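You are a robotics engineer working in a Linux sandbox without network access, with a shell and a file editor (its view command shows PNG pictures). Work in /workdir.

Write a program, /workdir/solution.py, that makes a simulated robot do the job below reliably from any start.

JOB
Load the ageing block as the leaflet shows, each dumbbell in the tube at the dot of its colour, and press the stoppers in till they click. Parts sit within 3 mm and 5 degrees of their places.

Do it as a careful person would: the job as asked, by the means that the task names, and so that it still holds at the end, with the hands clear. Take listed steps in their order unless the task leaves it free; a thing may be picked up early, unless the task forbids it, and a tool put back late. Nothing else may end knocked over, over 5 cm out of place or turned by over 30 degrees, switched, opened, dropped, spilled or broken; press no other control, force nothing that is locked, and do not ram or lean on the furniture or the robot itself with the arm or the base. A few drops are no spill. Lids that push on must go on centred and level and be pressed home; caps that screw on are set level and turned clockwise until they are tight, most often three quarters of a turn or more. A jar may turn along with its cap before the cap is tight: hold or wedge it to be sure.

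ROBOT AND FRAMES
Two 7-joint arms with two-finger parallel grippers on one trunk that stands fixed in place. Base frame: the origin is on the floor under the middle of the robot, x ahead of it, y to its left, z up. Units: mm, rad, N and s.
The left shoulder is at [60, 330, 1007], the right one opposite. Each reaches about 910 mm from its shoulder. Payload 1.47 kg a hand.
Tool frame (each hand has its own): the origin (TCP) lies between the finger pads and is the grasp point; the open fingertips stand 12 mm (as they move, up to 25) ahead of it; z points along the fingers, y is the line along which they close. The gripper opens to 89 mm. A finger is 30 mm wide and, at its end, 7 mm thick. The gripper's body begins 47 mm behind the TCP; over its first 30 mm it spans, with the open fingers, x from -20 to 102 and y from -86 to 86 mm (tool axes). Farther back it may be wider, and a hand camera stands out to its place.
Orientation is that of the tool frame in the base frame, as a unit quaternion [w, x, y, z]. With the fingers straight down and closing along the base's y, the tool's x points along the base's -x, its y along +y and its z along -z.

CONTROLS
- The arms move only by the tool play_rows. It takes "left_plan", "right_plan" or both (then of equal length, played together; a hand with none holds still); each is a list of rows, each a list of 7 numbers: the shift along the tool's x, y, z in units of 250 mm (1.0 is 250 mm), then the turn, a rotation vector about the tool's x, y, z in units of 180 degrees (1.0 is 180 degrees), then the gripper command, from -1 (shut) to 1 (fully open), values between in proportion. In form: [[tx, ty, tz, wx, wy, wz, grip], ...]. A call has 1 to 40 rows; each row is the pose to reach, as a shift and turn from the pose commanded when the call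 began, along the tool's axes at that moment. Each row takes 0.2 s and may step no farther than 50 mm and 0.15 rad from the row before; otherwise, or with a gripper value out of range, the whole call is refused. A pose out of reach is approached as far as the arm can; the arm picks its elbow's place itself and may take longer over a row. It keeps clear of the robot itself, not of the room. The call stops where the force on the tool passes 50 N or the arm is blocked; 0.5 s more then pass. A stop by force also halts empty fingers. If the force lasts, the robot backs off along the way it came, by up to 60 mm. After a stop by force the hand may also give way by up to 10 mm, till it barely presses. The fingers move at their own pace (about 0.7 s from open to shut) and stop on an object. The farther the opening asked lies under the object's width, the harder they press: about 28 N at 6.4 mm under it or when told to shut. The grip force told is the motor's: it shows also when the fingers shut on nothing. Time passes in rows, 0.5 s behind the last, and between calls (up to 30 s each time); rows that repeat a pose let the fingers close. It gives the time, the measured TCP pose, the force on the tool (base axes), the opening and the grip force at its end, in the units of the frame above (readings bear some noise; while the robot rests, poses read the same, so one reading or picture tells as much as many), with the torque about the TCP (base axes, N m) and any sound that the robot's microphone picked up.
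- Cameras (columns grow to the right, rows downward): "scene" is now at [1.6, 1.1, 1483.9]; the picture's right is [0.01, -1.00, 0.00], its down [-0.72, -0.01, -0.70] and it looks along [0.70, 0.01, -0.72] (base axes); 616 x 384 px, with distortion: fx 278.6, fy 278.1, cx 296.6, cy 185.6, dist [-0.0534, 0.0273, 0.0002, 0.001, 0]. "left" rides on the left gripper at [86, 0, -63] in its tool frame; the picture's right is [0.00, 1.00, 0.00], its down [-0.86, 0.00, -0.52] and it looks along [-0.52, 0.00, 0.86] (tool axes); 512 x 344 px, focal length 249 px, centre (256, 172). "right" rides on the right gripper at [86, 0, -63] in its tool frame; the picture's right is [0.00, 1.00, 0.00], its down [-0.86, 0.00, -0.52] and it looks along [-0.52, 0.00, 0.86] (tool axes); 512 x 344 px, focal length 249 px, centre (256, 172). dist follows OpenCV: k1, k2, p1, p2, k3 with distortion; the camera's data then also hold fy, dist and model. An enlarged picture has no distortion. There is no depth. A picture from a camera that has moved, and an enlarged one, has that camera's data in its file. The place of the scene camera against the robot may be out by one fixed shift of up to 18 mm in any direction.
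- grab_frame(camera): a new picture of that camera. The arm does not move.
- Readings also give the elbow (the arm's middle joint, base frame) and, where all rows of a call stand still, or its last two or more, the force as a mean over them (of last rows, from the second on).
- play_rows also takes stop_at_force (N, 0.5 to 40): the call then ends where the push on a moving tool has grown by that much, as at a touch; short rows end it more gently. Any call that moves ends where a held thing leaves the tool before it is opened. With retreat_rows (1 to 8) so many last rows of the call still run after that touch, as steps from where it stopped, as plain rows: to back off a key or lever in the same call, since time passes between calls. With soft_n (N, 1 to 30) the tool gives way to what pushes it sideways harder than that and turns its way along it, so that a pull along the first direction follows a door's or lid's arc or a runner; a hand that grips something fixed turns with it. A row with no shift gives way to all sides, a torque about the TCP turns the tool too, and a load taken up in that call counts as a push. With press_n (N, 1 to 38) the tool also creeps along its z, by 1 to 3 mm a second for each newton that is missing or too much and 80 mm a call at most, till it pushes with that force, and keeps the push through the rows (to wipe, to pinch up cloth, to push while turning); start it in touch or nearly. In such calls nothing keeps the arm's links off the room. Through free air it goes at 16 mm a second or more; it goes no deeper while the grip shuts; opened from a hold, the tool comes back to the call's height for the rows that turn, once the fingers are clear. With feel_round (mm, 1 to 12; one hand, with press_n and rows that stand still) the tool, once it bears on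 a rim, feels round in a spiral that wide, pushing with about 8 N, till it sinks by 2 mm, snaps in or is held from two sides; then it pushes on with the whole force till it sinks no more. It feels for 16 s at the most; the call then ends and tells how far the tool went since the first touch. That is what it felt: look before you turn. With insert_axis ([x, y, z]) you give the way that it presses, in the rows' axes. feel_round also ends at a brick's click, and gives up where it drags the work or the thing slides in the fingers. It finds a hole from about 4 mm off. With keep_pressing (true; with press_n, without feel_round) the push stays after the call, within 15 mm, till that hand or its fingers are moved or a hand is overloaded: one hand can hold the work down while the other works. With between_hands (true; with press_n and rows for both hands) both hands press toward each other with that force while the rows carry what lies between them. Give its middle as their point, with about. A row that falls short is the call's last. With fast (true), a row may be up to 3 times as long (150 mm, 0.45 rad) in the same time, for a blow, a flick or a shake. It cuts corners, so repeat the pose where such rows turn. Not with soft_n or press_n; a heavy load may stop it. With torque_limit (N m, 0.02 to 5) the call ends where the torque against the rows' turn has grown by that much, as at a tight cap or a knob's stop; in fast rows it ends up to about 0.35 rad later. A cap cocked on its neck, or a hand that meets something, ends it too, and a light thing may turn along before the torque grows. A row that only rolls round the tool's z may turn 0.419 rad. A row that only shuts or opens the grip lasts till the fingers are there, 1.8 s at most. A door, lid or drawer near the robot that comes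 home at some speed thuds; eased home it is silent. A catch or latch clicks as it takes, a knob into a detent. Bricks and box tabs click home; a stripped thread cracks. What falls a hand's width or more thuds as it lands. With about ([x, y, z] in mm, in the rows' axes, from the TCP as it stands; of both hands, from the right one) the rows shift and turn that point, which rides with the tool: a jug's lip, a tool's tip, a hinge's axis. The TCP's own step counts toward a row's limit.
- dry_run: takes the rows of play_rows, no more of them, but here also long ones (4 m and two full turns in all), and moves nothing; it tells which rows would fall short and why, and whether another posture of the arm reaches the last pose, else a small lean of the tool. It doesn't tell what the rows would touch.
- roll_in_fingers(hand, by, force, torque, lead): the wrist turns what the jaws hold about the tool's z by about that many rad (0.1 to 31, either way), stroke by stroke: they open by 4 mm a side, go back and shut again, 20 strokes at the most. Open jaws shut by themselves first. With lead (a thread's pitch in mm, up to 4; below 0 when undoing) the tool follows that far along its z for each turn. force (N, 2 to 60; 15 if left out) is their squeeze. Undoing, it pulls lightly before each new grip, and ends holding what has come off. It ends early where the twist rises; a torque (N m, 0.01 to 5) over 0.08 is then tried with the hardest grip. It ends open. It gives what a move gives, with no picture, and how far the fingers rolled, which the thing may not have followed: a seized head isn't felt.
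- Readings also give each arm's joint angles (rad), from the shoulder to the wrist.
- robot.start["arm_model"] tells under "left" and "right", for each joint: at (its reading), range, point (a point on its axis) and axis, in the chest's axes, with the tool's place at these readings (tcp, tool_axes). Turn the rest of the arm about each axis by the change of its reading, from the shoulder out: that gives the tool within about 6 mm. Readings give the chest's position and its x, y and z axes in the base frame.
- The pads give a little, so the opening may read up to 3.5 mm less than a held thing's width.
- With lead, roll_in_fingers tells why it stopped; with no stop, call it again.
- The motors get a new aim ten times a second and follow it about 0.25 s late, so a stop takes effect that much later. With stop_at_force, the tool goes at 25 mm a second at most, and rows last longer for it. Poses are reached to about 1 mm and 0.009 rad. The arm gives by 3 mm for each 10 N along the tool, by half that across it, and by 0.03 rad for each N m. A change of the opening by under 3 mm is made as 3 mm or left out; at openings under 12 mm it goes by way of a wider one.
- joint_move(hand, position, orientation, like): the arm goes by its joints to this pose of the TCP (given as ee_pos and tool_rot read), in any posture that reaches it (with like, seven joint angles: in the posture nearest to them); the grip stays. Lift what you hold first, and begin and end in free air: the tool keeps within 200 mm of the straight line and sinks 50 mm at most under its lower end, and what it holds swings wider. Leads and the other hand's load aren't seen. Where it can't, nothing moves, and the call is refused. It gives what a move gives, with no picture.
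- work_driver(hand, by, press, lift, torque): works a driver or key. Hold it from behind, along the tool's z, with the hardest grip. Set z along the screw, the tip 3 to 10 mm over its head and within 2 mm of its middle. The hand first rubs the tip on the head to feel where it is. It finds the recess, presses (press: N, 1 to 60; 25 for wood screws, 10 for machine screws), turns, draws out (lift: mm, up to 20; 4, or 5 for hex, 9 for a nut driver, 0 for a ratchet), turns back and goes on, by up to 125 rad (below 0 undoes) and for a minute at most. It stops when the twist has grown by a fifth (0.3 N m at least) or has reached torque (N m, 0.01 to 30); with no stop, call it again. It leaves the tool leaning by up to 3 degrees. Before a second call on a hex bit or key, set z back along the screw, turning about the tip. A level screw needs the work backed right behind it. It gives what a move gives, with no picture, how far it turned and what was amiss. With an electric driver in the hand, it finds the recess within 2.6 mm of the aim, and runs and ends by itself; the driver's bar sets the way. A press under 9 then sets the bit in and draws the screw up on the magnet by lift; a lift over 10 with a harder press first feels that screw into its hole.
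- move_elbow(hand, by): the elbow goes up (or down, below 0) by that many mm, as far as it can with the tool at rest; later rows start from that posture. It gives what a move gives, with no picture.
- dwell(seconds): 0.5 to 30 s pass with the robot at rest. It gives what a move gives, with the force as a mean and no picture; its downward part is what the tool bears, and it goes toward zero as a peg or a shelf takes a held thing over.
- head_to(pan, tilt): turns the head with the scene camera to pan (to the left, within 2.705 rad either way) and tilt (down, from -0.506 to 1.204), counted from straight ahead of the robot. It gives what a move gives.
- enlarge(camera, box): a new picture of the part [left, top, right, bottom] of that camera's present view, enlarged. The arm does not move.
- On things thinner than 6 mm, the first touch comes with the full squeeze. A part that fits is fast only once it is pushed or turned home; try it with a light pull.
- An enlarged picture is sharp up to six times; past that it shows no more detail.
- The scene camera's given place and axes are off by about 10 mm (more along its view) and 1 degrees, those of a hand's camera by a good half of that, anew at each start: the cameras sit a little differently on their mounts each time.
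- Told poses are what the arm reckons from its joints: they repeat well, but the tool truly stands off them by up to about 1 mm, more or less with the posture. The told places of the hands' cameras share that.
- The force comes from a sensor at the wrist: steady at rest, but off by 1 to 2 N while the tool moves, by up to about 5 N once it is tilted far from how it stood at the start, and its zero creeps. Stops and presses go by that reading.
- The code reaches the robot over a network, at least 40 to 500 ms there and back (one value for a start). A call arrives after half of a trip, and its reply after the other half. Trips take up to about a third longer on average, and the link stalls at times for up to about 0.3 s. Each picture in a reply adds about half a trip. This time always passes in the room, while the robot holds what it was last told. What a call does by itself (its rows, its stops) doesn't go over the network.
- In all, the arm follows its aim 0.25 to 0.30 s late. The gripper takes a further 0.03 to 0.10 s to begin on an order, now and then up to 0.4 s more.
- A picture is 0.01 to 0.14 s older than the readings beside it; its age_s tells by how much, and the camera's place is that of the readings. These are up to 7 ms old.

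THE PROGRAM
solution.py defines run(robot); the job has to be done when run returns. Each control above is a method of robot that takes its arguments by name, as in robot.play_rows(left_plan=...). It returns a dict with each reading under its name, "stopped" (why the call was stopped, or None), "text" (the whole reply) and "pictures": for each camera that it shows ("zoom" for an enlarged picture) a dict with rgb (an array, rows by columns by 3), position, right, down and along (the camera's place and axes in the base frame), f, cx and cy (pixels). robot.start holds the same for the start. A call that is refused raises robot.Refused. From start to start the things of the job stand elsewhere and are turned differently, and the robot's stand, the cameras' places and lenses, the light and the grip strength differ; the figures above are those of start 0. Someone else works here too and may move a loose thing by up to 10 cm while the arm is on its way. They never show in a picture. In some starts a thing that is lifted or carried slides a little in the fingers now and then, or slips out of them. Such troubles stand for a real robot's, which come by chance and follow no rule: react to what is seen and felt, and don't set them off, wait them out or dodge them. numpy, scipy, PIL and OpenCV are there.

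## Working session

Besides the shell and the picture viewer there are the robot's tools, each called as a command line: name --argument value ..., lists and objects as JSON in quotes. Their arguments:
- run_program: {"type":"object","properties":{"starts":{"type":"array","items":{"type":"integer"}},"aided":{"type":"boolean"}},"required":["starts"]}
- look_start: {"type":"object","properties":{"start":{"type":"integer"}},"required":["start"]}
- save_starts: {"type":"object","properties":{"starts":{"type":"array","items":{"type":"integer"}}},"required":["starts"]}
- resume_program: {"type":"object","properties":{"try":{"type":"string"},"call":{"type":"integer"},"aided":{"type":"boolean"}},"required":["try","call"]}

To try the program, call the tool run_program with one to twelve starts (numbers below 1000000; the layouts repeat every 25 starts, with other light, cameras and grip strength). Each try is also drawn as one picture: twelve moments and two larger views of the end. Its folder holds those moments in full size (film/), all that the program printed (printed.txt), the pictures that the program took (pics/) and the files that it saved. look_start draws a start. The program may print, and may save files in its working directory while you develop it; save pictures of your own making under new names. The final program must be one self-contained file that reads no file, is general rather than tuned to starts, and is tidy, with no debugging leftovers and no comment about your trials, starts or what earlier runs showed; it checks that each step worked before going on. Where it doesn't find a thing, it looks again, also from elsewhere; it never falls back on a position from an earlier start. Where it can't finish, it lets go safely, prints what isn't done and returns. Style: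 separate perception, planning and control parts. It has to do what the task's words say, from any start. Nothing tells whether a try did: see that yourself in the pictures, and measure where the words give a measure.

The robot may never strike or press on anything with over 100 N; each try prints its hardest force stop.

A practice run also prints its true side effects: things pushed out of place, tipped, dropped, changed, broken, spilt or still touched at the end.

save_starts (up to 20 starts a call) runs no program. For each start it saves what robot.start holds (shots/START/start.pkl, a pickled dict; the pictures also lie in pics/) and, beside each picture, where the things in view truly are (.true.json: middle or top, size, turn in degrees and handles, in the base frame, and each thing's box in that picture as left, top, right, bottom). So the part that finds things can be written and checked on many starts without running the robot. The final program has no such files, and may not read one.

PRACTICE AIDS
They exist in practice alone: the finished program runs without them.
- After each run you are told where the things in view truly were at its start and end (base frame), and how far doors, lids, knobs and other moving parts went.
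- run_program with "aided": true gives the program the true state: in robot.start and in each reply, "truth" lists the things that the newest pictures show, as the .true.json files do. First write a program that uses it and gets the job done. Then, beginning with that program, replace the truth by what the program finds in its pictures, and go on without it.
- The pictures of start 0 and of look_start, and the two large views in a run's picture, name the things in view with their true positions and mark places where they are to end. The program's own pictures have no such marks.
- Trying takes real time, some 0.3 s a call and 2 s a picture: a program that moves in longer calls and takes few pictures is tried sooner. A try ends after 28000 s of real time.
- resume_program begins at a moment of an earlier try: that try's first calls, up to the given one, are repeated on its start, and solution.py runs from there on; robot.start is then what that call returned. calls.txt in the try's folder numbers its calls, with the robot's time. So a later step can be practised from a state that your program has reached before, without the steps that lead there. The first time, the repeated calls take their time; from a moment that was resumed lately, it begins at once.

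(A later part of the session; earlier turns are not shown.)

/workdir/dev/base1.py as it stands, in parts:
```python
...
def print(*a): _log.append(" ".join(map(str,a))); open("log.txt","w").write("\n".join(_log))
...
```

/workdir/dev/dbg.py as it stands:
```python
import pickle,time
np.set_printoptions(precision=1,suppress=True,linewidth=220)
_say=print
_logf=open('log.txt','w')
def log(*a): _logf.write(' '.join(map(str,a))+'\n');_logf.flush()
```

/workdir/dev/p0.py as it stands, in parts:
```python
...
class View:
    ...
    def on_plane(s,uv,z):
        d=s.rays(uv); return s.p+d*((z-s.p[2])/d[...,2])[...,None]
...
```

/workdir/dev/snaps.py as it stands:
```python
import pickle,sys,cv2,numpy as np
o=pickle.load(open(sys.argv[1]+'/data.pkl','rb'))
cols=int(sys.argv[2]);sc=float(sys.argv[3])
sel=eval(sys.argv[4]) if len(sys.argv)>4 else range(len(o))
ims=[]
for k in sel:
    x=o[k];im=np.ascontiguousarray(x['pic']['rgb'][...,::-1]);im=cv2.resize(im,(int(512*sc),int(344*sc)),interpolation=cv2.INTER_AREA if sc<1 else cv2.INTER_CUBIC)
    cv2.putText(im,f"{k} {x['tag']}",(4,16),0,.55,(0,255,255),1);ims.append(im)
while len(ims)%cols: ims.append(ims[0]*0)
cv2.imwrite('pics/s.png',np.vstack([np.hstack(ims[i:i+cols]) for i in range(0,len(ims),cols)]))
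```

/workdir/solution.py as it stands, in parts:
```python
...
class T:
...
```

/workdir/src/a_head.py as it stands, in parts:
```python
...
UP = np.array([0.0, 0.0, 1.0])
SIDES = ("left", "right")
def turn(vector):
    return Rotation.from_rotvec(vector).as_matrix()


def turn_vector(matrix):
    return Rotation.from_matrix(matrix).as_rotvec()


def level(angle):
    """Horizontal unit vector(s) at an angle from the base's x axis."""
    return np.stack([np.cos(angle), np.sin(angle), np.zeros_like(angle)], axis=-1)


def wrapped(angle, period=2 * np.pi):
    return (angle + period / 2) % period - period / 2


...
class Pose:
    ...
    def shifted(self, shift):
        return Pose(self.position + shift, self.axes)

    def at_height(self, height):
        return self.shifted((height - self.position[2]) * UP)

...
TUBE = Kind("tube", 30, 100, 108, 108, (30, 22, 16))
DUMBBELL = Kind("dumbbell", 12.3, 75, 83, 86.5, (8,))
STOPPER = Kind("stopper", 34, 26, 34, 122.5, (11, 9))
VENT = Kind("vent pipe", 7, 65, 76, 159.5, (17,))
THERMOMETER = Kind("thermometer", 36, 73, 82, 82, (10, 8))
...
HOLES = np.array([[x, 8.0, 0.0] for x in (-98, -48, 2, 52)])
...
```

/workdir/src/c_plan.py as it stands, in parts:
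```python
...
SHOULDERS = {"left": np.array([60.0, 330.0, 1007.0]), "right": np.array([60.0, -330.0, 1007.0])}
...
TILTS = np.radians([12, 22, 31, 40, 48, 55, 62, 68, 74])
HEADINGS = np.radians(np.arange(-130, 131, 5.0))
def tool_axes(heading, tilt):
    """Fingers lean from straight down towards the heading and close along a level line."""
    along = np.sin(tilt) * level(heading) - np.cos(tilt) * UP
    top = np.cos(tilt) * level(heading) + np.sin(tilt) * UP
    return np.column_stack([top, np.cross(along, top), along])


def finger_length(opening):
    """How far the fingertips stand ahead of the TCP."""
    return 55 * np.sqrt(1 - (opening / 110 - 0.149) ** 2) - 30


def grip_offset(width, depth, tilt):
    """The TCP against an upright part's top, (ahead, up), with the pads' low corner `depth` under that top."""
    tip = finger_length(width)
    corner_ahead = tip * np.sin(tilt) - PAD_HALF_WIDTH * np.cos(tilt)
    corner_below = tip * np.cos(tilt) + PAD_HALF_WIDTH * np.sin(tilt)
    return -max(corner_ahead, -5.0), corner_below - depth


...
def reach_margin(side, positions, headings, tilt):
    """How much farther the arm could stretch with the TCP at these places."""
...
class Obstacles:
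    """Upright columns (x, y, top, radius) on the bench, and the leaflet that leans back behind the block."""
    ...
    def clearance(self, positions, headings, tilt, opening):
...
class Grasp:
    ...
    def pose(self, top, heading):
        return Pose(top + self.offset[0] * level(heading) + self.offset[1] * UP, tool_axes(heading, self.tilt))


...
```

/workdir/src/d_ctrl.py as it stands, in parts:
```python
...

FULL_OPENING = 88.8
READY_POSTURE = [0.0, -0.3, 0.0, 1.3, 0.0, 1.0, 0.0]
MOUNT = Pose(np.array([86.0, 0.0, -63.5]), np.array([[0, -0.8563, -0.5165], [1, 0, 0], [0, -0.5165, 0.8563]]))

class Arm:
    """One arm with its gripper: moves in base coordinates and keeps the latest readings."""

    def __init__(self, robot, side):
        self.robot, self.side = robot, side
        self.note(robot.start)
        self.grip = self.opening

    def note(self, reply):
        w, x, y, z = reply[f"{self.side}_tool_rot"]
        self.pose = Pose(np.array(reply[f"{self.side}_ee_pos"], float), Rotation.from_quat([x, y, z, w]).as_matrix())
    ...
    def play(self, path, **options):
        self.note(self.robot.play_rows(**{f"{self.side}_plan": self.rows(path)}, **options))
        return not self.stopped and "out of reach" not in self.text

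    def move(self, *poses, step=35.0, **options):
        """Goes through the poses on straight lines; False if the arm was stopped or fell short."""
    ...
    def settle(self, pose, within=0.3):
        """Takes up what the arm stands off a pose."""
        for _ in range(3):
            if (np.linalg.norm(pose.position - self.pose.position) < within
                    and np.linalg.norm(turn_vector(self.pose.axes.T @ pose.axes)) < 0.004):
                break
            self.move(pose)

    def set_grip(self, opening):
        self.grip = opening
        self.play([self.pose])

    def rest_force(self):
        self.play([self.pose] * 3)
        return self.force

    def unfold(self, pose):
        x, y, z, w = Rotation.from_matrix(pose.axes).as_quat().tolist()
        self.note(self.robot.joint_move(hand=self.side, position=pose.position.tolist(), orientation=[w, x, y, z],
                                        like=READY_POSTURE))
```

```bash
cd /workdir; for s in 0 1 3 4 5 6 7 8; do grep -A14 " dumbbell " runs/014_start$s/log.txt | grep -E "dumbbell|   in |placed" | awk '/dumbbell/{printf "\n%s", $0; f=1; next} f&&/   in /{printf "%s",$0; g=1; next} g&&/placed/{printf "%s",$0; g=0; f=0}' | sed 's/array//; s/  */ /g'; done
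```

```text
164.7 dumbbell 3 face left t31 h85>-18 c2 in (([ 2. , -1.1, 0.1]), 0) [ 3.5 -0.7 -3.9] placed [1. 4. 0.] 8 161.0
207.6 dumbbell 2 edge left t31 h-5>72 c2 in (([-0.5, -0.2, -0.5]), 1) [-1.7 -5.5 2.5] placed [1. 1. 0.] 0 -17.0
248.4 dumbbell 1 face left t31 h85>-18 c2 in (([ 0.3, -0.5, -0.3]), 0) [3.2 3.5 6.9] placed [0. 0. 0.] 0 162.0
289.1 dumbbell 0 edge left t31 h-5>72 c2 in (([-0.1, -1.5, -0.4]), 1) [1. 4.5 3.7] placed [1. 0. 0.] 0 -19.0
174.6 dumbbell 0 face left t31 h90>-19 c2 in (([ 0.6, -0.3, 0.3]), 0) [-4.2 0.2 -0.9] placed [ 1. -1. 0.] 0 161.0
214.8 dumbbell 1 face left t31 h90>-19 c2 in (([-0.4, 0.1, 0.5]), 0) [ 2.9 -1.7 2.8] placed [2. 4. 0.] 7 161.0
255.8 dumbbell 2 edge left t31 h0>71 c2 in (([ 0.1, -0.6, -0.2]), 0) [ 1.9 -0.3 -3.9] placed [2. 1. 0.] 0 -16.0
293.3 dumbbell 3 face left t31 h90>-19 c2 in (([ 0.5, -0.6, -0.5]), 0) [1.6 2.9 2.8] placed [0. 0. 0.] 0 161.0
195.4 dumbbell 0 face left t31 h85>-22 c2 in (([1. , 0.4, 0.9]), 0) [-3.7 -2.8 -3.7] placed [2. 4. 0.] 7 158.0
244.8 dumbbell 1 face left t31 h85>-22 c2 in (([ 1.4, -0.4, 0.6]), 1) [-2.5 -7. -3.4] placed [ 1. -1. 0.] 0 158.0
296.2 dumbbell 2 edge right t68 h-5>68 c4 in (([ 0.8, -0.3, -0.3]), 0) [-2. -1.8 -0.1] placed [2. 5. 0.] 6 -22.0
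354.2 dumbbell 3 face left t31 h85>-22 c2 in (([ 0.9, -0.2, 0.5]), 0) [ 2.8 -4.5 2.2] placed [2. 5. 0.] 7 158.0
174.4 dumbbell 3 face left t40 h72>-58 c2 in (([-0.5, 1.4, -0. ]), 0) [-3.4 -2.4 -0. ] placed [5. 2. 0.] 6 122.0
219.8 dumbbell 2 edge left t48 h-18>32 c2 in (([-0.3, -0.1, -0.8]), 1) [-2.5 -0.3 1.5] placed [2. 0. 0.] 0 -58.0
262.9 dumbbell 1 face left t31 h71>-58 c2 in (([-0.6, 1.3, -0.1]), 0) [1.5 2.8 3.8] placed [-3. -2. 0.] 8 122.0
307.9 dumbbell 0 edge left t31 h-18>32 c1 in (([1.6, 1. , 0.2]), 0) [ 0.2 -2.5 -1. ] placed [1. 0. 0.] 0 -59.0
156.4 dumbbell 3 face left t40 h-85>-85 c4 in (([-0.4, 0.1, 0.1]), 0) [-5. -0. 5.8] placed [0. 0. 0.] 0 -85.0
194.5 dumbbell 2 edge left t31 h5>5 c0 in (([-0.1, -0.4, -1.2]), 0) [-5.8 -2.6 -3.7] placed [1. 0. 0.] 0 -86.0
234.6 dumbbell 1 face left t31 h95>-85 c3 in (([-0.2, 0.1, -0.9]), 0) [-0.5 -2.2 -0.7] placed [5. 0. 0.] 7 95.0
273.0 dumbbell 0 edge left t31 h5>5 c0 in (([ 0.1, 0. , -0.4]), 0) [-0.5 4.1 6. ] placed [0. 1. 0.] 0 -84.0
170.1 dumbbell 0 edge left t40 h4>-70 c1 in (([ 0.3, -0.9, 0.4]), 1) [-1.3 -0.9 -0.2] placed [0. 2. 1.] 0 -159.0
208.3 dumbbell 1 face left t31 h94>20 c3 in (([ 0.1, -0.2, 0.3]), 1) [ 8. -0.6 -2.6] placed [-1. 5. 0.] 6 -159.0
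253.9 dumbbell 2 edge left t31 h4>-70 c1 in (([ 0.6, -0.1, -1.2]), 0) [-3. 2.6 -3.5] placed [-2. 4. 0.] 7 -158.0
293.7 dumbbell 3 face left t31 h-86>20 c3 in (([-0.8, 0.2, 0.2]), 0) [-2.2 4. 0.7] placed [0. 0. 0.] 0 20.0
198.6 dumbbell 3 face left t31 h-78>-105 c4 in (([-0. , -1.7, 0.9]), 0) [ 4.6 -1.1 2.5] placed [ 0. -1. 0.] 0 -105.0
244.7 dumbbell 2 edge left t31 h12>-15 c0 in (([-0.3, 0.2, 0. ]), 0) [ 3.1 1.4 -1.8] placed [2. 1. 0.] 0 -104.0
288.8 dumbbell 1 face left t31 h102>-105 c5 in (([ 0.9, -1.2, 0.7]), 0) [ 1098.5 3.8 -1843.7]
236.3 dumbbell 0 edge left t40 h12>36 c1 in (([ 0.4, -0.4, 0.5]), 0) [ 6.2 0.2 -0.7] placed [ 0. -1. 0.] 0 -54.0
285.4 dumbbell 1 face left t31 h102>-54 c2 in (([-0.4, -0.7, 0.1]), 0) [ 1.7 -0.6 -1.1] placed [ 0. -1. 0.] 0 126.0
353.7 dumbbell 2 edge left t31 h12>36 c1 in (([ 0.1, -1.3, -0.6]), 1) [-1. -7.8 9.6] placed [1. 0. 0.] 0 -54.0
399.8 dumbbell 3 face left t31 h102>-54 c3 in (([ 0.7, -1.3, -0.1]), 0) [ 0.9 -0.3 1.5] placed [-1. 1. 0.] 0 126.0
```

```bash
cd /workdir; pip list 2>/dev/null | tr '\n' ';' | tr -s ' ' | cut -c1-600; cat > dev/drop.py <<'E'

class DA(Arm):
    def note(s,reply):
        Arm.note(s,reply);DA.truth=reply['truth']
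def near(name,X): return min([t for t in DA.truth if t['name']==name],key=lambda t:np.linalg.norm(np.array(t['centre'])-X))
def gp(top,h,tilt,w,depth,u=0.):
    o=grip_offset(w,depth,tilt) if tilt>.1 else (0.,finger_length(w)-depth)
    return Pose(np.array(top,float)+(o[0]-u)*level(h)+o[1]*UP,tool_axes(h,tilt))
def run(robot):
    a=DA(robot,'left');b=DA(robot,'right');r=np.radians
    a.unfold(Pose(np.array([430,380,1170.]),tool_axes(0.,r(31))));b.unfold(Pose(np.array([430,-380,1170.]),tool_axes(0.,r(31))))
    B=near('ageing block',0);H=np.array([*B['centre'][:2],0])+turn(r(B['yaw'])*UP)@HOLES[0]
    t=near('small dumbbell',[600,300,875]);h=r(t['yaw']+90);P=gp([*t['centre'][:2],913],h,r(31),12.3,12)
    a.grip=26;a.move(P.shifted(100*UP),P.shifted(10*UP));a.settle(P);a.set_grip(5);a.move(P.shifted(30*UP),step=10);a.move(P.shifted(110*UP))
    P=gp([*H[:2],913.5],r(35),r(31),12.3,12);a.move(P.shifted(110*UP),P.shifted(10*UP));a.settle(P);a.set_grip(26);a.move(a.pose.shifted(30*UP))
    C=np.array([*H[:2],875])
    def heading(t,mode):
        return wrapped(r(t['yaw']+(90 if mode=='edge' else 0))-(r(35) if mode=='edge' else r(-55)),np.pi)+(r(35) if mode=='edge' else r(-55))
    def erect():
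        for _ in range(5):
            t=near('small dumbbell',C)
            if t['tilt']<2: return True
            if t['tilt']>40: return False
            P=gp([*H[:2],913],heading(t,'face'),r(20),3,22);a.grip=80
            a.move(P.shifted(50*UP),P)
            for w in (50,30,15,0): a.set_grip(w)
            a.move(P.shifted(4*UP));t=near('small dumbbell',C)
            a.move(a.pose.shifted(np.array([*(H[:2]-t['centre'][:2]),0])));a.move(a.pose.shifted(-8*UP),step=2,stop_at_force=2);a.move(a.pose.shifted(.5*UP));a.set_grip(26);a.move(a.pose.shifted(40*UP))
    res={}
    for key in TRIALS:
        mode,tilt,depth,u,stage,lean=key
        if not erect(): log('lost');break
        t=near('small dumbbell',C);w=12.3 if mode=='edge' else 3.;h=heading(t,mode)
        P=gp([*t['centre'][:2],913],h,r(tilt),w,depth,u);a.grip=26
        if np.linalg.norm(turn_vector(P.axes.T@a.pose.axes))>.05: a.move(a.pose.at_height(975),P.at_height(975))
        a.move(P);a.settle(P);a.set_grip(max(w-7,0));P0=a.pose
        h2=r(35) if mode=='edge' else r(-55)
        R=turn((h2-h)*UP);top=np.array([*t['centre'][:2],913.])
        thin=level(h2) if mode=='edge' else level(h2+np.pi/2)
        R=turn(r(lean)*np.cross(UP,thin))@R
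        Q=Pose(np.array([*H[:2],913+23.5+depth])+R@(P0.position-top),R@P0.axes)
        a.move(Q,step=10);a.settle(Q);a.rest_force();t0=near('small dumbbell',C);e=turn_vector(a.pose.axes@Q.axes.T)@np.cross(UP,thin)
        if stage==1: a.set_grip(w-.6)
        a.set_grip(w+(9 if stage!=2 else 2));a.rest_force();t=near('small dumbbell',C);d=np.array(t['centre'])-t0['centre']
        out='.' if t['tilt']<2 else '+' if d@thin>0 else '-'
        log(key,'e%.1f'%np.degrees(e),'t0',t0['tilt'],'d %.1f %.1f'%(d@thin,d@np.cross(UP,thin)),'tilt',t['tilt'],'dyaw',t['yaw']-t0['yaw'],out)
        res[key[:5]]=res.get(key[:5],'')+out
    for k,v in res.items(): _say(k,v)
LE=[-1.5,-1,-1,-.5,-.5,0,0,0,0,.5,.5,1,1,1.5]
TRIALS=[(*m,l) for m in [('edge',31,8,0,0),('edge',0,8,0,0),('edge',31,8,0,1),('edge',31,16,0,0),('edge',55,8,0,0),('face',31,8,0,0),('face',0,8,0,0),('face',31,8,0,1)] for l in LE]
E
cat src/a_head.py dev/dbg.py src/c_plan.py src/d_ctrl.py dev/drop.py > solution.py
```

```text
(no output)
```

run_program --starts '[9]' --aided true

```text
start 9: the program ran to its end; ended at 1130 s after 891 calls; force stops 0; side effects: none; picture: runs/015_start9/film.png
truly, at the start (base frame, mm): ageing block middle [644.0, 140.0, 855.0], turned -90.0 degrees; ageing tube middle [652.0, 520.0, 888.0], turned -71.0 degrees; small dumbbell middle [612.0, 392.0, 875.0], turned -71.0 degrees; vent pipe middle [695.0, -49.0, 873.0], turned -102.0 degrees; ageing tube middle [669.0, 469.0, 888.0], turned -71.0 degrees; small dumbbell middle [577.0, 494.0, 875.0], turned -71.0 degrees; vent pipe middle [686.0, -92.0, 873.0], turned -102.0 degrees; ageing tube middle [687.0, 418.0, 888.0], turned -71.0 degrees; small dumbbell middle [630.0, 341.0, 875.0], turned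 -71.0 degrees; vent pipe middle [677.0, -135.0, 873.0], turned -102.0 degrees; ageing tube middle [704.0, 367.0, 888.0], turned -71.0 degrees; small dumbbell middle [594.0, 443.0, 875.0], turned -71.0 degrees; vent pipe middle [668.0, -178.0, 873.0], turned -102.0 degrees; dial thermometer middle [659.0, -222.0, 875.0], turned -102.0 degrees; stopper middle [619.0, -42.0, 851.0], turned -102.0 degrees; stopper middle [608.0, -95.0, 851.0], turned -102.0 degrees
truly, at the end (base frame, mm): ageing block middle [644.0, 140.0, 855.0], turned -90.0 degrees; ageing tube middle [652.0, 520.0, 888.0], turned -71.0 degrees; small dumbbell middle [612.0, 392.0, 875.0], turned -71.0 degrees; vent pipe middle [695.0, -49.0, 873.0], turned -102.0 degrees; ageing tube middle [669.0, 469.0, 888.0], turned -71.0 degrees; small dumbbell middle [577.0, 494.0, 875.0], turned -71.0 degrees; vent pipe middle [686.0, -92.0, 873.0], turned -102.0 degrees; ageing tube middle [687.0, 418.0, 888.0], turned -71.0 degrees; small dumbbell middle [658.0, 230.0, 874.0], turned -57.0 degrees; vent pipe middle [677.0, -135.0, 873.0], turned -102.0 degrees; ageing tube middle [704.0, 367.0, 888.0], turned -71.0 degrees; small dumbbell middle [594.0, 443.0, 875.0], turned -71.0 degrees; vent pipe middle [668.0, -178.0, 873.0], turned -102.0 degrees; dial thermometer middle [659.0, -222.0, 875.0], turned -102.0 degrees; stopper middle [619.0, -42.0, 851.0], turned -102.0 degrees; stopper middle [608.0, -95.0, 851.0], turned -102.0 degrees
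('edge', 31, 8, 0, 0) -...--+.-.+.+.
('edge', 0, 8, 0, 0) .--....-.++++.
('edge', 31, 8, 0, 1) -..-+.....-+-
```

```bash
cd /workdir; cat runs/015_start9/log.txt; python3 -c "import mujoco" 
```

```text
('edge', 31, 8, 0, 0, -1.5) e0.0 t0 2 d -0.8 0.6 tilt 2 dyaw 0.0 -
('edge', 31, 8, 0, 0, -1) e-0.0 t0 1 d 0.8 -0.6 tilt 0 dyaw 1.0 .
('edge', 31, 8, 0, 0, -1) e0.2 t0 1 d 0.0 0.0 tilt 0 dyaw 0.0 .
('edge', 31, 8, 0, 0, -0.5) e0.0 t0 2 d 0.6 0.8 tilt 0 dyaw 0.0 .
('edge', 31, 8, 0, 0, -0.5) e-0.1 t0 1 d -12.2 0.0 tilt 19 dyaw -1.0 -
('edge', 31, 8, 0, 0, 0) e0.0 t0 1 d -12.2 0.0 tilt 18 dyaw 0.0 -
('edge', 31, 8, 0, 0, 0) e0.0 t0 0 d 13.6 0.2 tilt 20 dyaw 0.0 +
('edge', 31, 8, 0, 0, 0) e0.0 t0 1 d 0.0 0.0 tilt 0 dyaw 0.0 .
('edge', 31, 8, 0, 0, 0) e0.0 t0 0 d -11.6 0.8 tilt 17 dyaw 0.0 -
('edge', 31, 8, 0, 0, 0.5) e-0.0 t0 1 d -0.6 -0.8 tilt 0 dyaw 0.0 .
('edge', 31, 8, 0, 0, 0.5) e-0.2 t0 0 d 13.0 -0.6 tilt 21 dyaw 0.0 +
('edge', 31, 8, 0, 0, 1) e0.2 t0 1 d -1.1 -1.6 tilt 1 dyaw 0.0 .
('edge', 31, 8, 0, 0, 1) e-0.1 t0 1 d 12.2 -0.0 tilt 21 dyaw 2.0 +
('edge', 31, 8, 0, 0, 1.5) e-0.2 t0 2 d -0.6 -0.8 tilt 0 dyaw 0.0 .
('edge', 0, 8, 0, 0, -1.5) e-0.2 t0 2 d -1.1 -1.6 tilt 1 dyaw 1.0 .
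('edge', 0, 8, 0, 0, -1) e-0.4 t0 3 d -12.8 -0.8 tilt 24 dyaw -6.0 -
('edge', 0, 8, 0, 0, -1) e0.3 t0 1 d -11.4 -0.6 tilt 19 dyaw 0.0 -
('edge', 0, 8, 0, 0, -0.5) e0.3 t0 1 d 0.8 -0.6 tilt 0 dyaw 0.0 .
('edge', 0, 8, 0, 0, -0.5) e-0.1 t0 1 d 0.0 0.0 tilt 0 dyaw 0.0 .
('edge', 0, 8, 0, 0, 0) e0.0 t0 0 d -0.6 -0.8 tilt 1 dyaw 0.0 .
('edge', 0, 8, 0, 0, 0) e0.0 t0 1 d 0.6 0.8 tilt 0 dyaw 0.0 .
('edge', 0, 8, 0, 0, 0) e0.0 t0 0 d -12.2 0.0 tilt 19 dyaw -1.0 -
('edge', 0, 8, 0, 0, 0) e0.0 t0 1 d 0.0 0.0 tilt 0 dyaw 0.0 .
('edge', 0, 8, 0, 0, 0.5) e0.1 t0 1 d 13.6 0.2 tilt 21 dyaw 0.0 +
('edge', 0, 8, 0, 0, 0.5) e0.6 t0 1 d 12.2 -0.0 tilt 21 dyaw 0.0 +
('edge', 0, 8, 0, 0, 1) e0.0 t0 1 d 13.6 0.2 tilt 22 dyaw 0.0 +
('edge', 0, 8, 0, 0, 1) e-0.1 t0 1 d 12.2 -0.0 tilt 23 dyaw -6.0 +
('edge', 0, 8, 0, 0, 1.5) e-0.5 t0 0 d 0.0 0.0 tilt 0 dyaw 0.0 .
('edge', 31, 8, 0, 1, -1.5) e-0.2 t0 2 d -12.8 -0.8 tilt 21 dyaw 4.0 -
('edge', 31, 8, 0, 1, -1) e-0.1 t0 1 d 0.8 -0.6 tilt 0 dyaw -1.0 .
('edge', 31, 8, 0, 1, -1) e-0.2 t0 1 d 0.0 0.0 tilt 0 dyaw 0.0 .
('edge', 31, 8, 0, 1, -0.5) e0.0 t0 1 d -12.8 -0.8 tilt 20 dyaw -1.0 -
('edge', 31, 8, 0, 1, -0.5) e-0.1 t0 1 d 12.2 -0.0 tilt 19 dyaw -3.0 +
('edge', 31, 8, 0, 1, 0) e0.5 t0 1 d 0.0 0.0 tilt 0 dyaw 0.0 .
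('edge', 31, 8, 0, 1, 0) e0.0 t0 1 d 0.6 0.8 tilt 0 dyaw 0.0 .
('edge', 31, 8, 0, 1, 0) e0.0 t0 1 d 0.0 0.0 tilt 0 dyaw 0.0 .
('edge', 31, 8, 0, 1, 0) e0.0 t0 1 d 0.8 -0.6 tilt 0 dyaw 0.0 .
('edge', 31, 8, 0, 1, 0.5) e-0.1 t0 1 d -0.6 -0.8 tilt 0 dyaw 0.0 .
('edge', 31, 8, 0, 1, 0.5) e0.1 t0 1 d -12.2 0.0 tilt 18 dyaw 1.0 -
('edge', 31, 8, 0, 1, 1) e0.2 t0 1 d 0.8 -0.6 tilt 2 dyaw 0.0 +
('edge', 31, 8, 0, 1, 1) e-0.0 t0 1 d -0.8 -11.6 tilt 18 dyaw -5.0 -
lost
```

```bash
cd /workdir; python3 - <<'E'
s=open('dev/drop.py').read()
s=s.replace("""            P=gp([*H[:2],913],heading(t,'face'),r(20),3,22);a.grip=80
""","""            d=np.array(t['centre'])-C;m='face' if abs(d@level(r(t['yaw'])))<abs(d@level(r(t['yaw']+90))) else 'edge'
            P=gp([*H[:2],913],heading(t,m),r(20),3,22);a.grip=80
""")
s=s.replace("for w in (50,30,15,0): a.set_grip(w)","for w in (40,0): a.set_grip(w)")
s=s.replace("""        a.move(Q,step=10);a.settle(Q);a.rest_force();""","""        a.move(Q.shifted(20*UP),step=10);a.rest_force();pic=robot.enlarge(camera='left',box=[256-60,200,256+60,281])['pictures']['zoom'];hp=a.pose
        a.move(Q,step=10);a.rest_force();""")
s=s.replace("""        res[key[:5]]=""","""        SN.append(dict(tag=out,key=key,pic=pic,hp=(hp.position,hp.axes),rp=(a.pose.position,a.pose.axes),t0=t0,t=t));pickle.dump(SN,open('data.pkl','wb'))
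        res[key[:5]]=""")
s=s[:s.index('LE=[')]+"SN=[]\nTRIALS=[('edge',31,8,0,0,0)]*45\n"
open('dev/drop.py','w').write(s)
E
cat src/a_head.py dev/dbg.py src/c_plan.py src/d_ctrl.py dev/drop.py > solution.py
```

```text
(no output)
```

run_program --starts '[9]' --aided true

```text
start 9: the program ran to its end; ended at 1053 s after 833 calls; force stops 0; side effects: none; picture: runs/016_start9/film.png
truly, at the start (base frame, mm): ageing block middle [644.0, 140.0, 855.0], turned -90.0 degrees; ageing tube middle [652.0, 520.0, 888.0], turned -71.0 degrees; small dumbbell middle [612.0, 392.0, 875.0], turned -71.0 degrees; vent pipe middle [695.0, -49.0, 873.0], turned -102.0 degrees; ageing tube middle [669.0, 469.0, 888.0], turned -71.0 degrees; small dumbbell middle [577.0, 494.0, 875.0], turned -71.0 degrees; vent pipe middle [686.0, -92.0, 873.0], turned -102.0 degrees; ageing tube middle [687.0, 418.0, 888.0], turned -71.0 degrees; small dumbbell middle [630.0, 341.0, 875.0], turned -71.0 degrees; vent pipe middle [677.0, -135.0, 873.0], turned -102.0 degrees; ageing tube middle [704.0, 367.0, 888.0], turned -71.0 degrees; small dumbbell middle [594.0, 443.0, 875.0], turned -71.0 degrees; vent pipe middle [668.0, -178.0, 873.0], turned -102.0 degrees; dial thermometer middle [659.0, -222.0, 875.0], turned -102.0 degrees; stopper middle [619.0, -42.0, 851.0], turned -102.0 degrees; stopper middle [608.0, -95.0, 851.0], turned -102.0 degrees
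truly, at the end (base frame, mm): ageing block middle [644.0, 140.0, 855.0], turned -90.0 degrees; ageing tube middle [652.0, 520.0, 888.0], turned -71.0 degrees; small dumbbell middle [612.0, 392.0, 875.0], turned -71.0 degrees; vent pipe middle [695.0, -49.0, 873.0], turned -102.0 degrees; ageing tube middle [669.0, 469.0, 888.0], turned -71.0 degrees; small dumbbell middle [577.0, 494.0, 875.0], turned -71.0 degrees; vent pipe middle [686.0, -92.0, 873.0], turned -102.0 degrees; ageing tube middle [687.0, 418.0, 888.0], turned -71.0 degrees; small dumbbell middle [659.0, 228.0, 876.0], turned -56.0 degrees; vent pipe middle [677.0, -135.0, 873.0], turned -102.0 degrees; ageing tube middle [704.0, 367.0, 888.0], turned -71.0 degrees; small dumbbell middle [594.0, 443.0, 875.0], turned -71.0 degrees; vent pipe middle [668.0, -178.0, 873.0], turned -102.0 degrees; dial thermometer middle [659.0, -222.0, 875.0], turned -102.0 degrees; stopper middle [619.0, -42.0, 851.0], turned -102.0 degrees; stopper middle [608.0, -95.0, 851.0], turned -102.0 degrees
('edge', 31, 8, 0, 0) -+-...........--.-...-...+...-.-.----.-..-..-
```

```bash
cd /workdir; python3 dev/snaps.py runs/016_start9 4 0.75 "range(8)"
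```

```text
(no output)
```

View /workdir/pics/s.png

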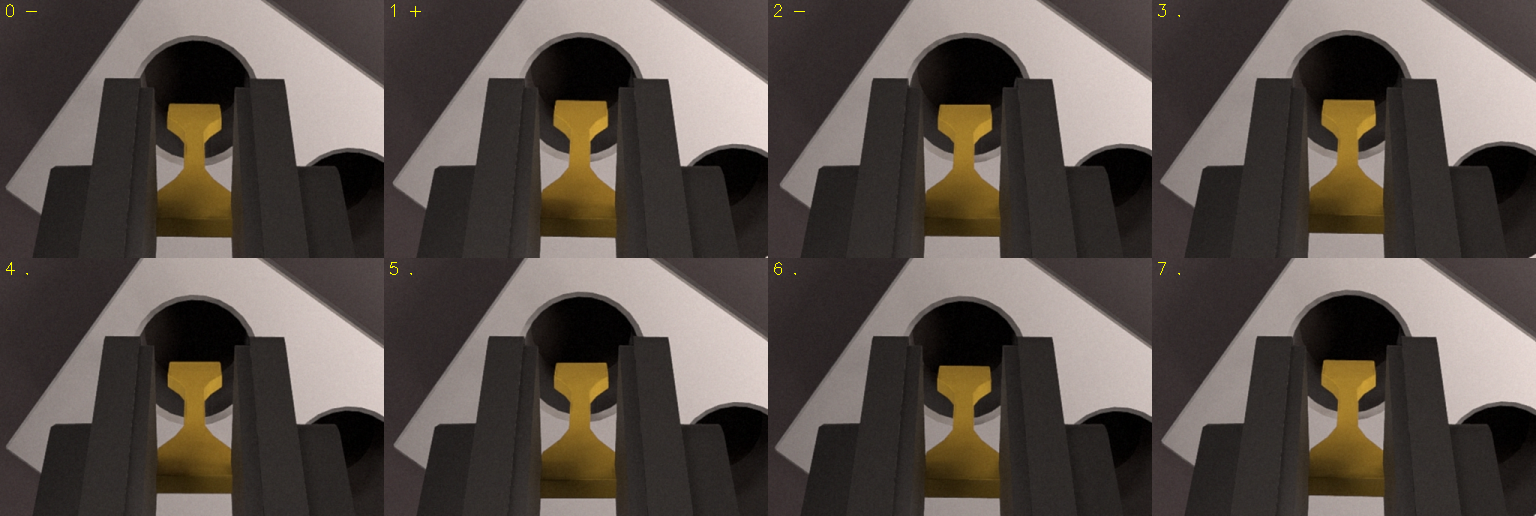

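```bash
cd /workdir; cat > /tmp/a.py <<'E'
import sys; sys.path.insert(0,'dev')
from p0 import *
import pickle
o=pickle.load(open(sys.argv[1]+'/data.pkl','rb'))
rows=[]
for x in o:
    v=View(x['pic']);im=v.rgb;H,R=x['hp'];P,R2=x['rp']
    yl=im[...,0]-im[...,2]
    c=int(round(np.average(np.arange(512),weights=(yl[140:160]>40).sum(0)+1e-9)))
    p=yl[:,c-15:c+16].mean(1);g=ndimage.gaussian_filter1d(p,1.2,order=1)
    def pk(g,a,b):
        i=a+np.argmax(g[a:b]);return i+.5*(g[i-1]-g[i+1])/(g[i-1]-2*g[i]+g[i+1])
    f=pk(g,110,170);b=im[:,c-15:c+16,2].mean(1);t=pk(ndimage.gaussian_filter1d(b,1.2,order=1),290,340)
    h=np.array([R[0,1],R[1,1],0]);h=np.array([-h[1],h[0],0])
    zt=H[2]-29.2+8
    F=v.on_plane(np.array([c,f]),zt-75)@h-1.5;T=v.on_plane(np.array([c,t]),zt)@h+1.5
    lean=np.degrees((T-F)/75)+np.degrees(Rotation.from_matrix(R2@R.T).as_rotvec()@np.cross(UP,h))
    rows.append((lean,T-H@h,x['tag'],x['t0']['tilt'],x['key']))
for r in sorted(rows): print('%.2f %.1f %s %d'%r[:4],end=' | ')
E
python3 /tmp/a.py runs/016_start9
```

```text
0.47 -6.0 - 1 | 0.52 -6.5 . 0 | 0.59 -6.4 + 0 | 0.67 -6.3 - 1 | 0.69 -6.4 . 1 | 0.70 -6.4 . 1 | 0.74 -6.5 + 1 | 0.75 -7.5 . 1 | 0.76 -6.3 - 0 | 0.80 -6.3 . 0 | 0.81 -5.4 . 0 | 0.83 -7.4 . 1 | 0.83 -6.3 - 1 | 0.84 -5.5 - 0 | 0.84 -6.5 - 1 | 0.85 -5.9 - 0 | 0.86 -6.3 . 1 | 0.88 -6.8 . 0 | 0.88 -6.5 - 0 | 0.88 -6.0 . 0 | 0.89 -6.8 . 1 | 0.89 -6.7 . 0 | 0.90 -6.7 - 1 | 0.90 -6.5 . 0 | 0.91 -6.1 . 1 | 0.92 -6.4 . 0 | 0.92 -6.0 . 0 | 0.93 -5.6 . 0 | 0.94 -5.8 . 0 | 0.94 -6.3 . 1 | 0.95 -6.4 . 1 | 0.97 -5.8 . 0 | 0.99 -6.2 . 0 | 1.00 -6.0 . 1 | 1.01 -6.3 - 0 | 1.04 -6.8 - 0 | 1.05 -5.6 - 1 | 1.06 -7.0 - 0 | 1.08 -6.2 . 0 | 1.10 -7.1 . 0 | 1.16 -6.0 . 0 | 1.31 -5.8 - 0 | 1.33 -5.4 . 0 | 1.49 -5.7 . 1 | 4.07 -5.5 - 20 | 
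```

```bash
cd /workdir; ls runs/014_start5/film; python3 - <<'E'
import cv2,numpy as np,glob
ims=[]
for s in (5,7,3,1):
    f=sorted(glob.glob(f'/workdir/runs/014_start{s}/film/*'))
    print(f[-4:])
    ims.append(cv2.imread(f'/workdir/runs/014_start{s}/film.png')[600:1000,:640])
cv2.imwrite('/workdir/pics/s.png',np.vstack([np.hstack(ims[:2]),np.hstack(ims[2:])]))
E
python3 - <<'E'
import pickle,numpy as np
s=pickle.load(open('/workdir/shots/0/start.pkl','rb'))
print(s['arm_model']['left'])
E
```

```text
00_0s.png
01_26s.png
02_43s.png
03_67s.png
04_90s.png
05_113s.png
06_134s.png
07_169s.png
08_209s.png
09_259s.png
10_304s.png
11_372s.png
['/workdir/runs/014_start5/film/08_209s.png', '/workdir/runs/014_start5/film/09_259s.png', '/workdir/runs/014_start5/film/10_304s.png', '/workdir/runs/014_start5/film/11_372s.png']
['/workdir/runs/014_start7/film/08_198s.png', '/workdir/runs/014_start7/film/09_232s.png', '/workdir/runs/014_start7/film/10_288s.png', '/workdir/runs/014_start7/film/11_327s.png']
['/workdir/runs/014_start3/film/08_385s.png', '/workdir/runs/014_start3/film/09_476s.png', '/workdir/runs/014_start3/film/10_620s.png', '/workdir/runs/014_start3/film/11_658s.png']
['/workdir/runs/014_start1/film/08_250s.png', '/workdir/runs/014_start1/film/09_343s.png', '/workdir/runs/014_start1/film/10_425s.png', '/workdir/runs/014_start1/film/11_499s.png']
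{'at': [-0.47665, -0.27192, -0.37298, 1.87728, -0.09809, 1.51983, 2.31291], 'range': [[-3.05433, 3.05433], [-2.02458, 2.05949], [-3.05433, 3.05433], [-0.05236, 3.15905], [-3.05433, 3.05433], [-1.65806, 3.10669], [-3.05433, 3.05433]], 'point': [[60.0, 330.0, 0.0], [60.0, 330.0, 0.0], [-9.9, 293.9, 282.2], [23.1, 332.5, 295.4], [250.6, 593.4, 354.5], [250.6, 593.4, 354.5], [301.7, 649.5, 257.5]], 'axis': [[0.0, 0.0, -1.0], [-0.4588, 0.8886, 0.0], [0.2387, 0.1232, -0.9632], [-0.7391, 0.6665, -0.0979], [-0.6726, -0.7382, 0.0521], [-0.7392, 0.6735, -0.0001], [0.0007, 0.001, 1.0]], 'slides': [False, False, False, False, False, False, False], 'tcp': [301.6, 649.3, 107.7], 'tool_axes': [[-1.0, -0.0032, 0.0007], [-0.0032, 1.0, -0.001], [-0.0007, -0.001, -1.0]]}
```

View /workdir/pics/s.png

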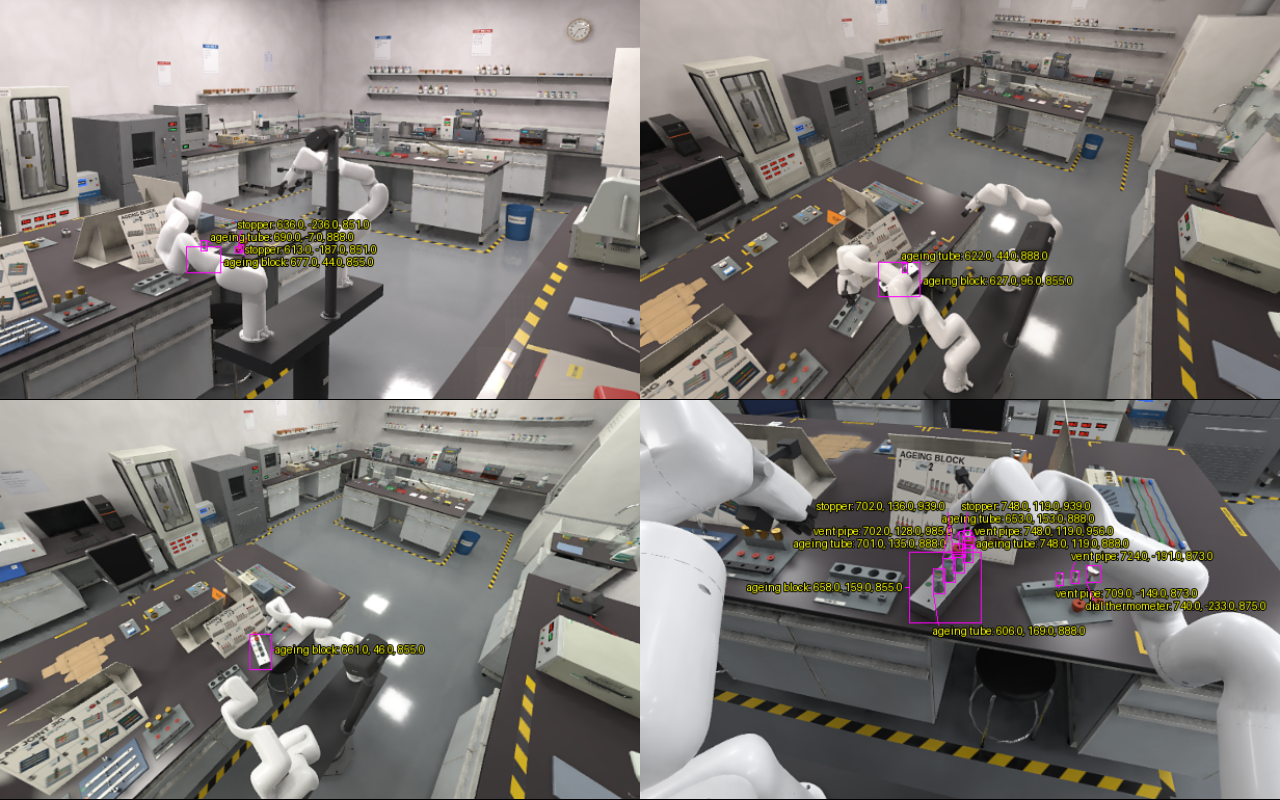

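```bash
cd /workdir; cat >> src/c_plan.py <<'E'


def plan_view(side, target, distance, obstacles, swing=0.0, tilt=np.radians(31)):
    """A pose that aims the hand's camera at the target, as near to the wished swing and tilt as the arm can."""
    outward = target - SHOULDERS[side]
    wished = np.arctan2(outward[1], outward[0]) + swing
    best = (np.inf, None)
    for lean in TILTS:
        axes = np.array([tool_axes(heading, lean) for heading in HEADINGS])
        positions = target - axes @ (MOUNT.position + distance * MOUNT.axes[:, 2])
        cost = (wrapped(HEADINGS - wished) ** 2 + 3 * (lean - tilt) ** 2
                + np.maximum(35 - reach_margin(side, positions, HEADINGS, lean), 0) / 10
                + np.maximum(15 - obstacles.clearance(positions, HEADINGS, lean, FULL_OPENING), 0))
        if cost.min() < best[0]:
            best = cost.min(), Pose(positions[cost.argmin()], axes[cost.argmin()])
    return best[1]
E
python3 - <<'E'
s=open('/workdir/src/d_ctrl.py').read()
a=s.index('FULL_OPENING = ');b=s.index('READY_POSTURE');c=s.index('MOUNT = ');d=s.index('\n\nclass Arm')
h=open('/workdir/src/a_head.py').read()+'\n'+s[a:b]+s[c:d]
open('/workdir/src/a_head.py','w').write(h)
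open('/workdir/src/d_ctrl.py','w').write(s[:a]+s[b:c]+s[d:])
E
cat > dev/collect.py <<'E'

SN=[]
def run(robot):
    r=np.radians
    class DA(Arm):
        def note(s,reply):
            Arm.note(s,reply);s.q=reply[s.side+'_joint angles'];s.el=reply[s.side+'_elbow']
    arms={k:DA(robot,k) for k in SIDES}
    park=lambda side:Pose(np.array([430,380 if side=='left' else -380,1170.]),tool_axes(0.,r(31)))
    for k in SIDES: arms[k].unfold(park(k))
    seen={}
    def snap(a,tag,X=None,size=80):
        if X is None: rep=robot.grab_frame(camera=a.side);pic=rep['pictures'][a.side]
        else:
            c=(np.array(X)-a.pose.position-a.pose.axes@MOUNT.position)@(a.pose.axes@MOUNT.axes)
            u=c[:2]/c[2]*248.7+[256,172];h=min(max(size/2/c[2]*248.7,29),170);u=np.clip(u,[h*1.488,h],[512-h*1.488,344-h])
            rep=robot.enlarge(camera=a.side,box=[float(v) for v in (u[0]-h*1.488,u[1]-h,u[0]+h*1.488,u[1]+h)]);pic=rep['pictures']['zoom']
        for t in rep['truth']: seen[(t['name'],*t['centre'])]=t
        SN.append(dict(tag=tag,side=a.side,pic=pic,pose=(a.pose.position,a.pose.axes),truth=rep['truth'],w=a.opening,X=X))
        log(tag,a.side,np.round(a.q,1),a.el,'SHORT' if 'out of reach' in a.text else '')
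    def go(a,P):
        a.move(P);a.play([a.pose])
    get=lambda n:sorted([np.array(t['centre']) for t in seen.values() if t['name']==n and t['centre'][1]<620],key=lambda c:-c[1])
    for side,sg in (('left',1),('right',-1)):
        a=arms[side];go(a,Pose(np.array([590,sg*120,1200.]),tool_axes(-sg*.3,r(31))));snap(a,'over')
        B=get('ageing block')[0]*[1,1,0]+880*UP
        ob=Obstacles(np.array([[*(B+[0,sg*y,0])[:2],940,120] for y in (250,350)]),830.,np.array([max(B[0]+140,745),B[1]]))
        for sw,ti,sh in ((0,31,0),(0,31,70),(0,31,-70),(-50,31,0),(-35,50,0),(0,58,0),(35,50,0),(50,31,0),(0,15,0)):
            P=plan_view(side,B,240,ob,r(sw),r(ti));go(a,P.shifted(sh*P.axes[:,1]));snap(a,'cal')
        for dy in (150,280,410):
            go(a,plan_view(side,np.array([650,B[1]+sg*dy,880]),290,ob));snap(a,'survey')
        ob=Obstacles(np.zeros((0,4)),830.,ob.leaflet)
        for k,n in ((TUBE,'ageing tube'),(DUMBBELL,'small dumbbell'))*(sg>0)+((STOPPER,'stopper'),(VENT,'vent pipe'),(THERMOMETER,'dial thermometer'))*(sg<0):
            cs=get(n)
            for i,(sw,ti) in zip((0,-1),((0,31),(35*sg,52))):
                top=cs[i]*[1,1,0]+(830+k.stock_height)*UP;o=top-SHOULDERS[side];h=np.arctan2(o[1],o[0])+r(sw)
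                if k is DUMBBELL: h=r([t['yaw'] for t in seen.values() if t['name']==n][0]+(90 if i==0 else 0));ti=31
                g=Grasp(side,r(ti),grip_offset(k.width,k.grip_depths[0],r(ti)),(h,),0)
                P=g.pose(top,h).shifted((k.grip_depths[0]+45)*UP)
                a.move(a.pose.at_height(1050),P.at_height(1050));go(a,P);snap(a,k.name,top-10*UP,80)
        a.move(a.pose.at_height(1070),park(side))
    pickle.dump((SN,list(seen.values())),open('data.pkl','wb'))
E
cat src/a_head.py dev/dbg.py src/c_plan.py src/d_ctrl.py dev/collect.py > solution.py
```

```text
(no output)
```

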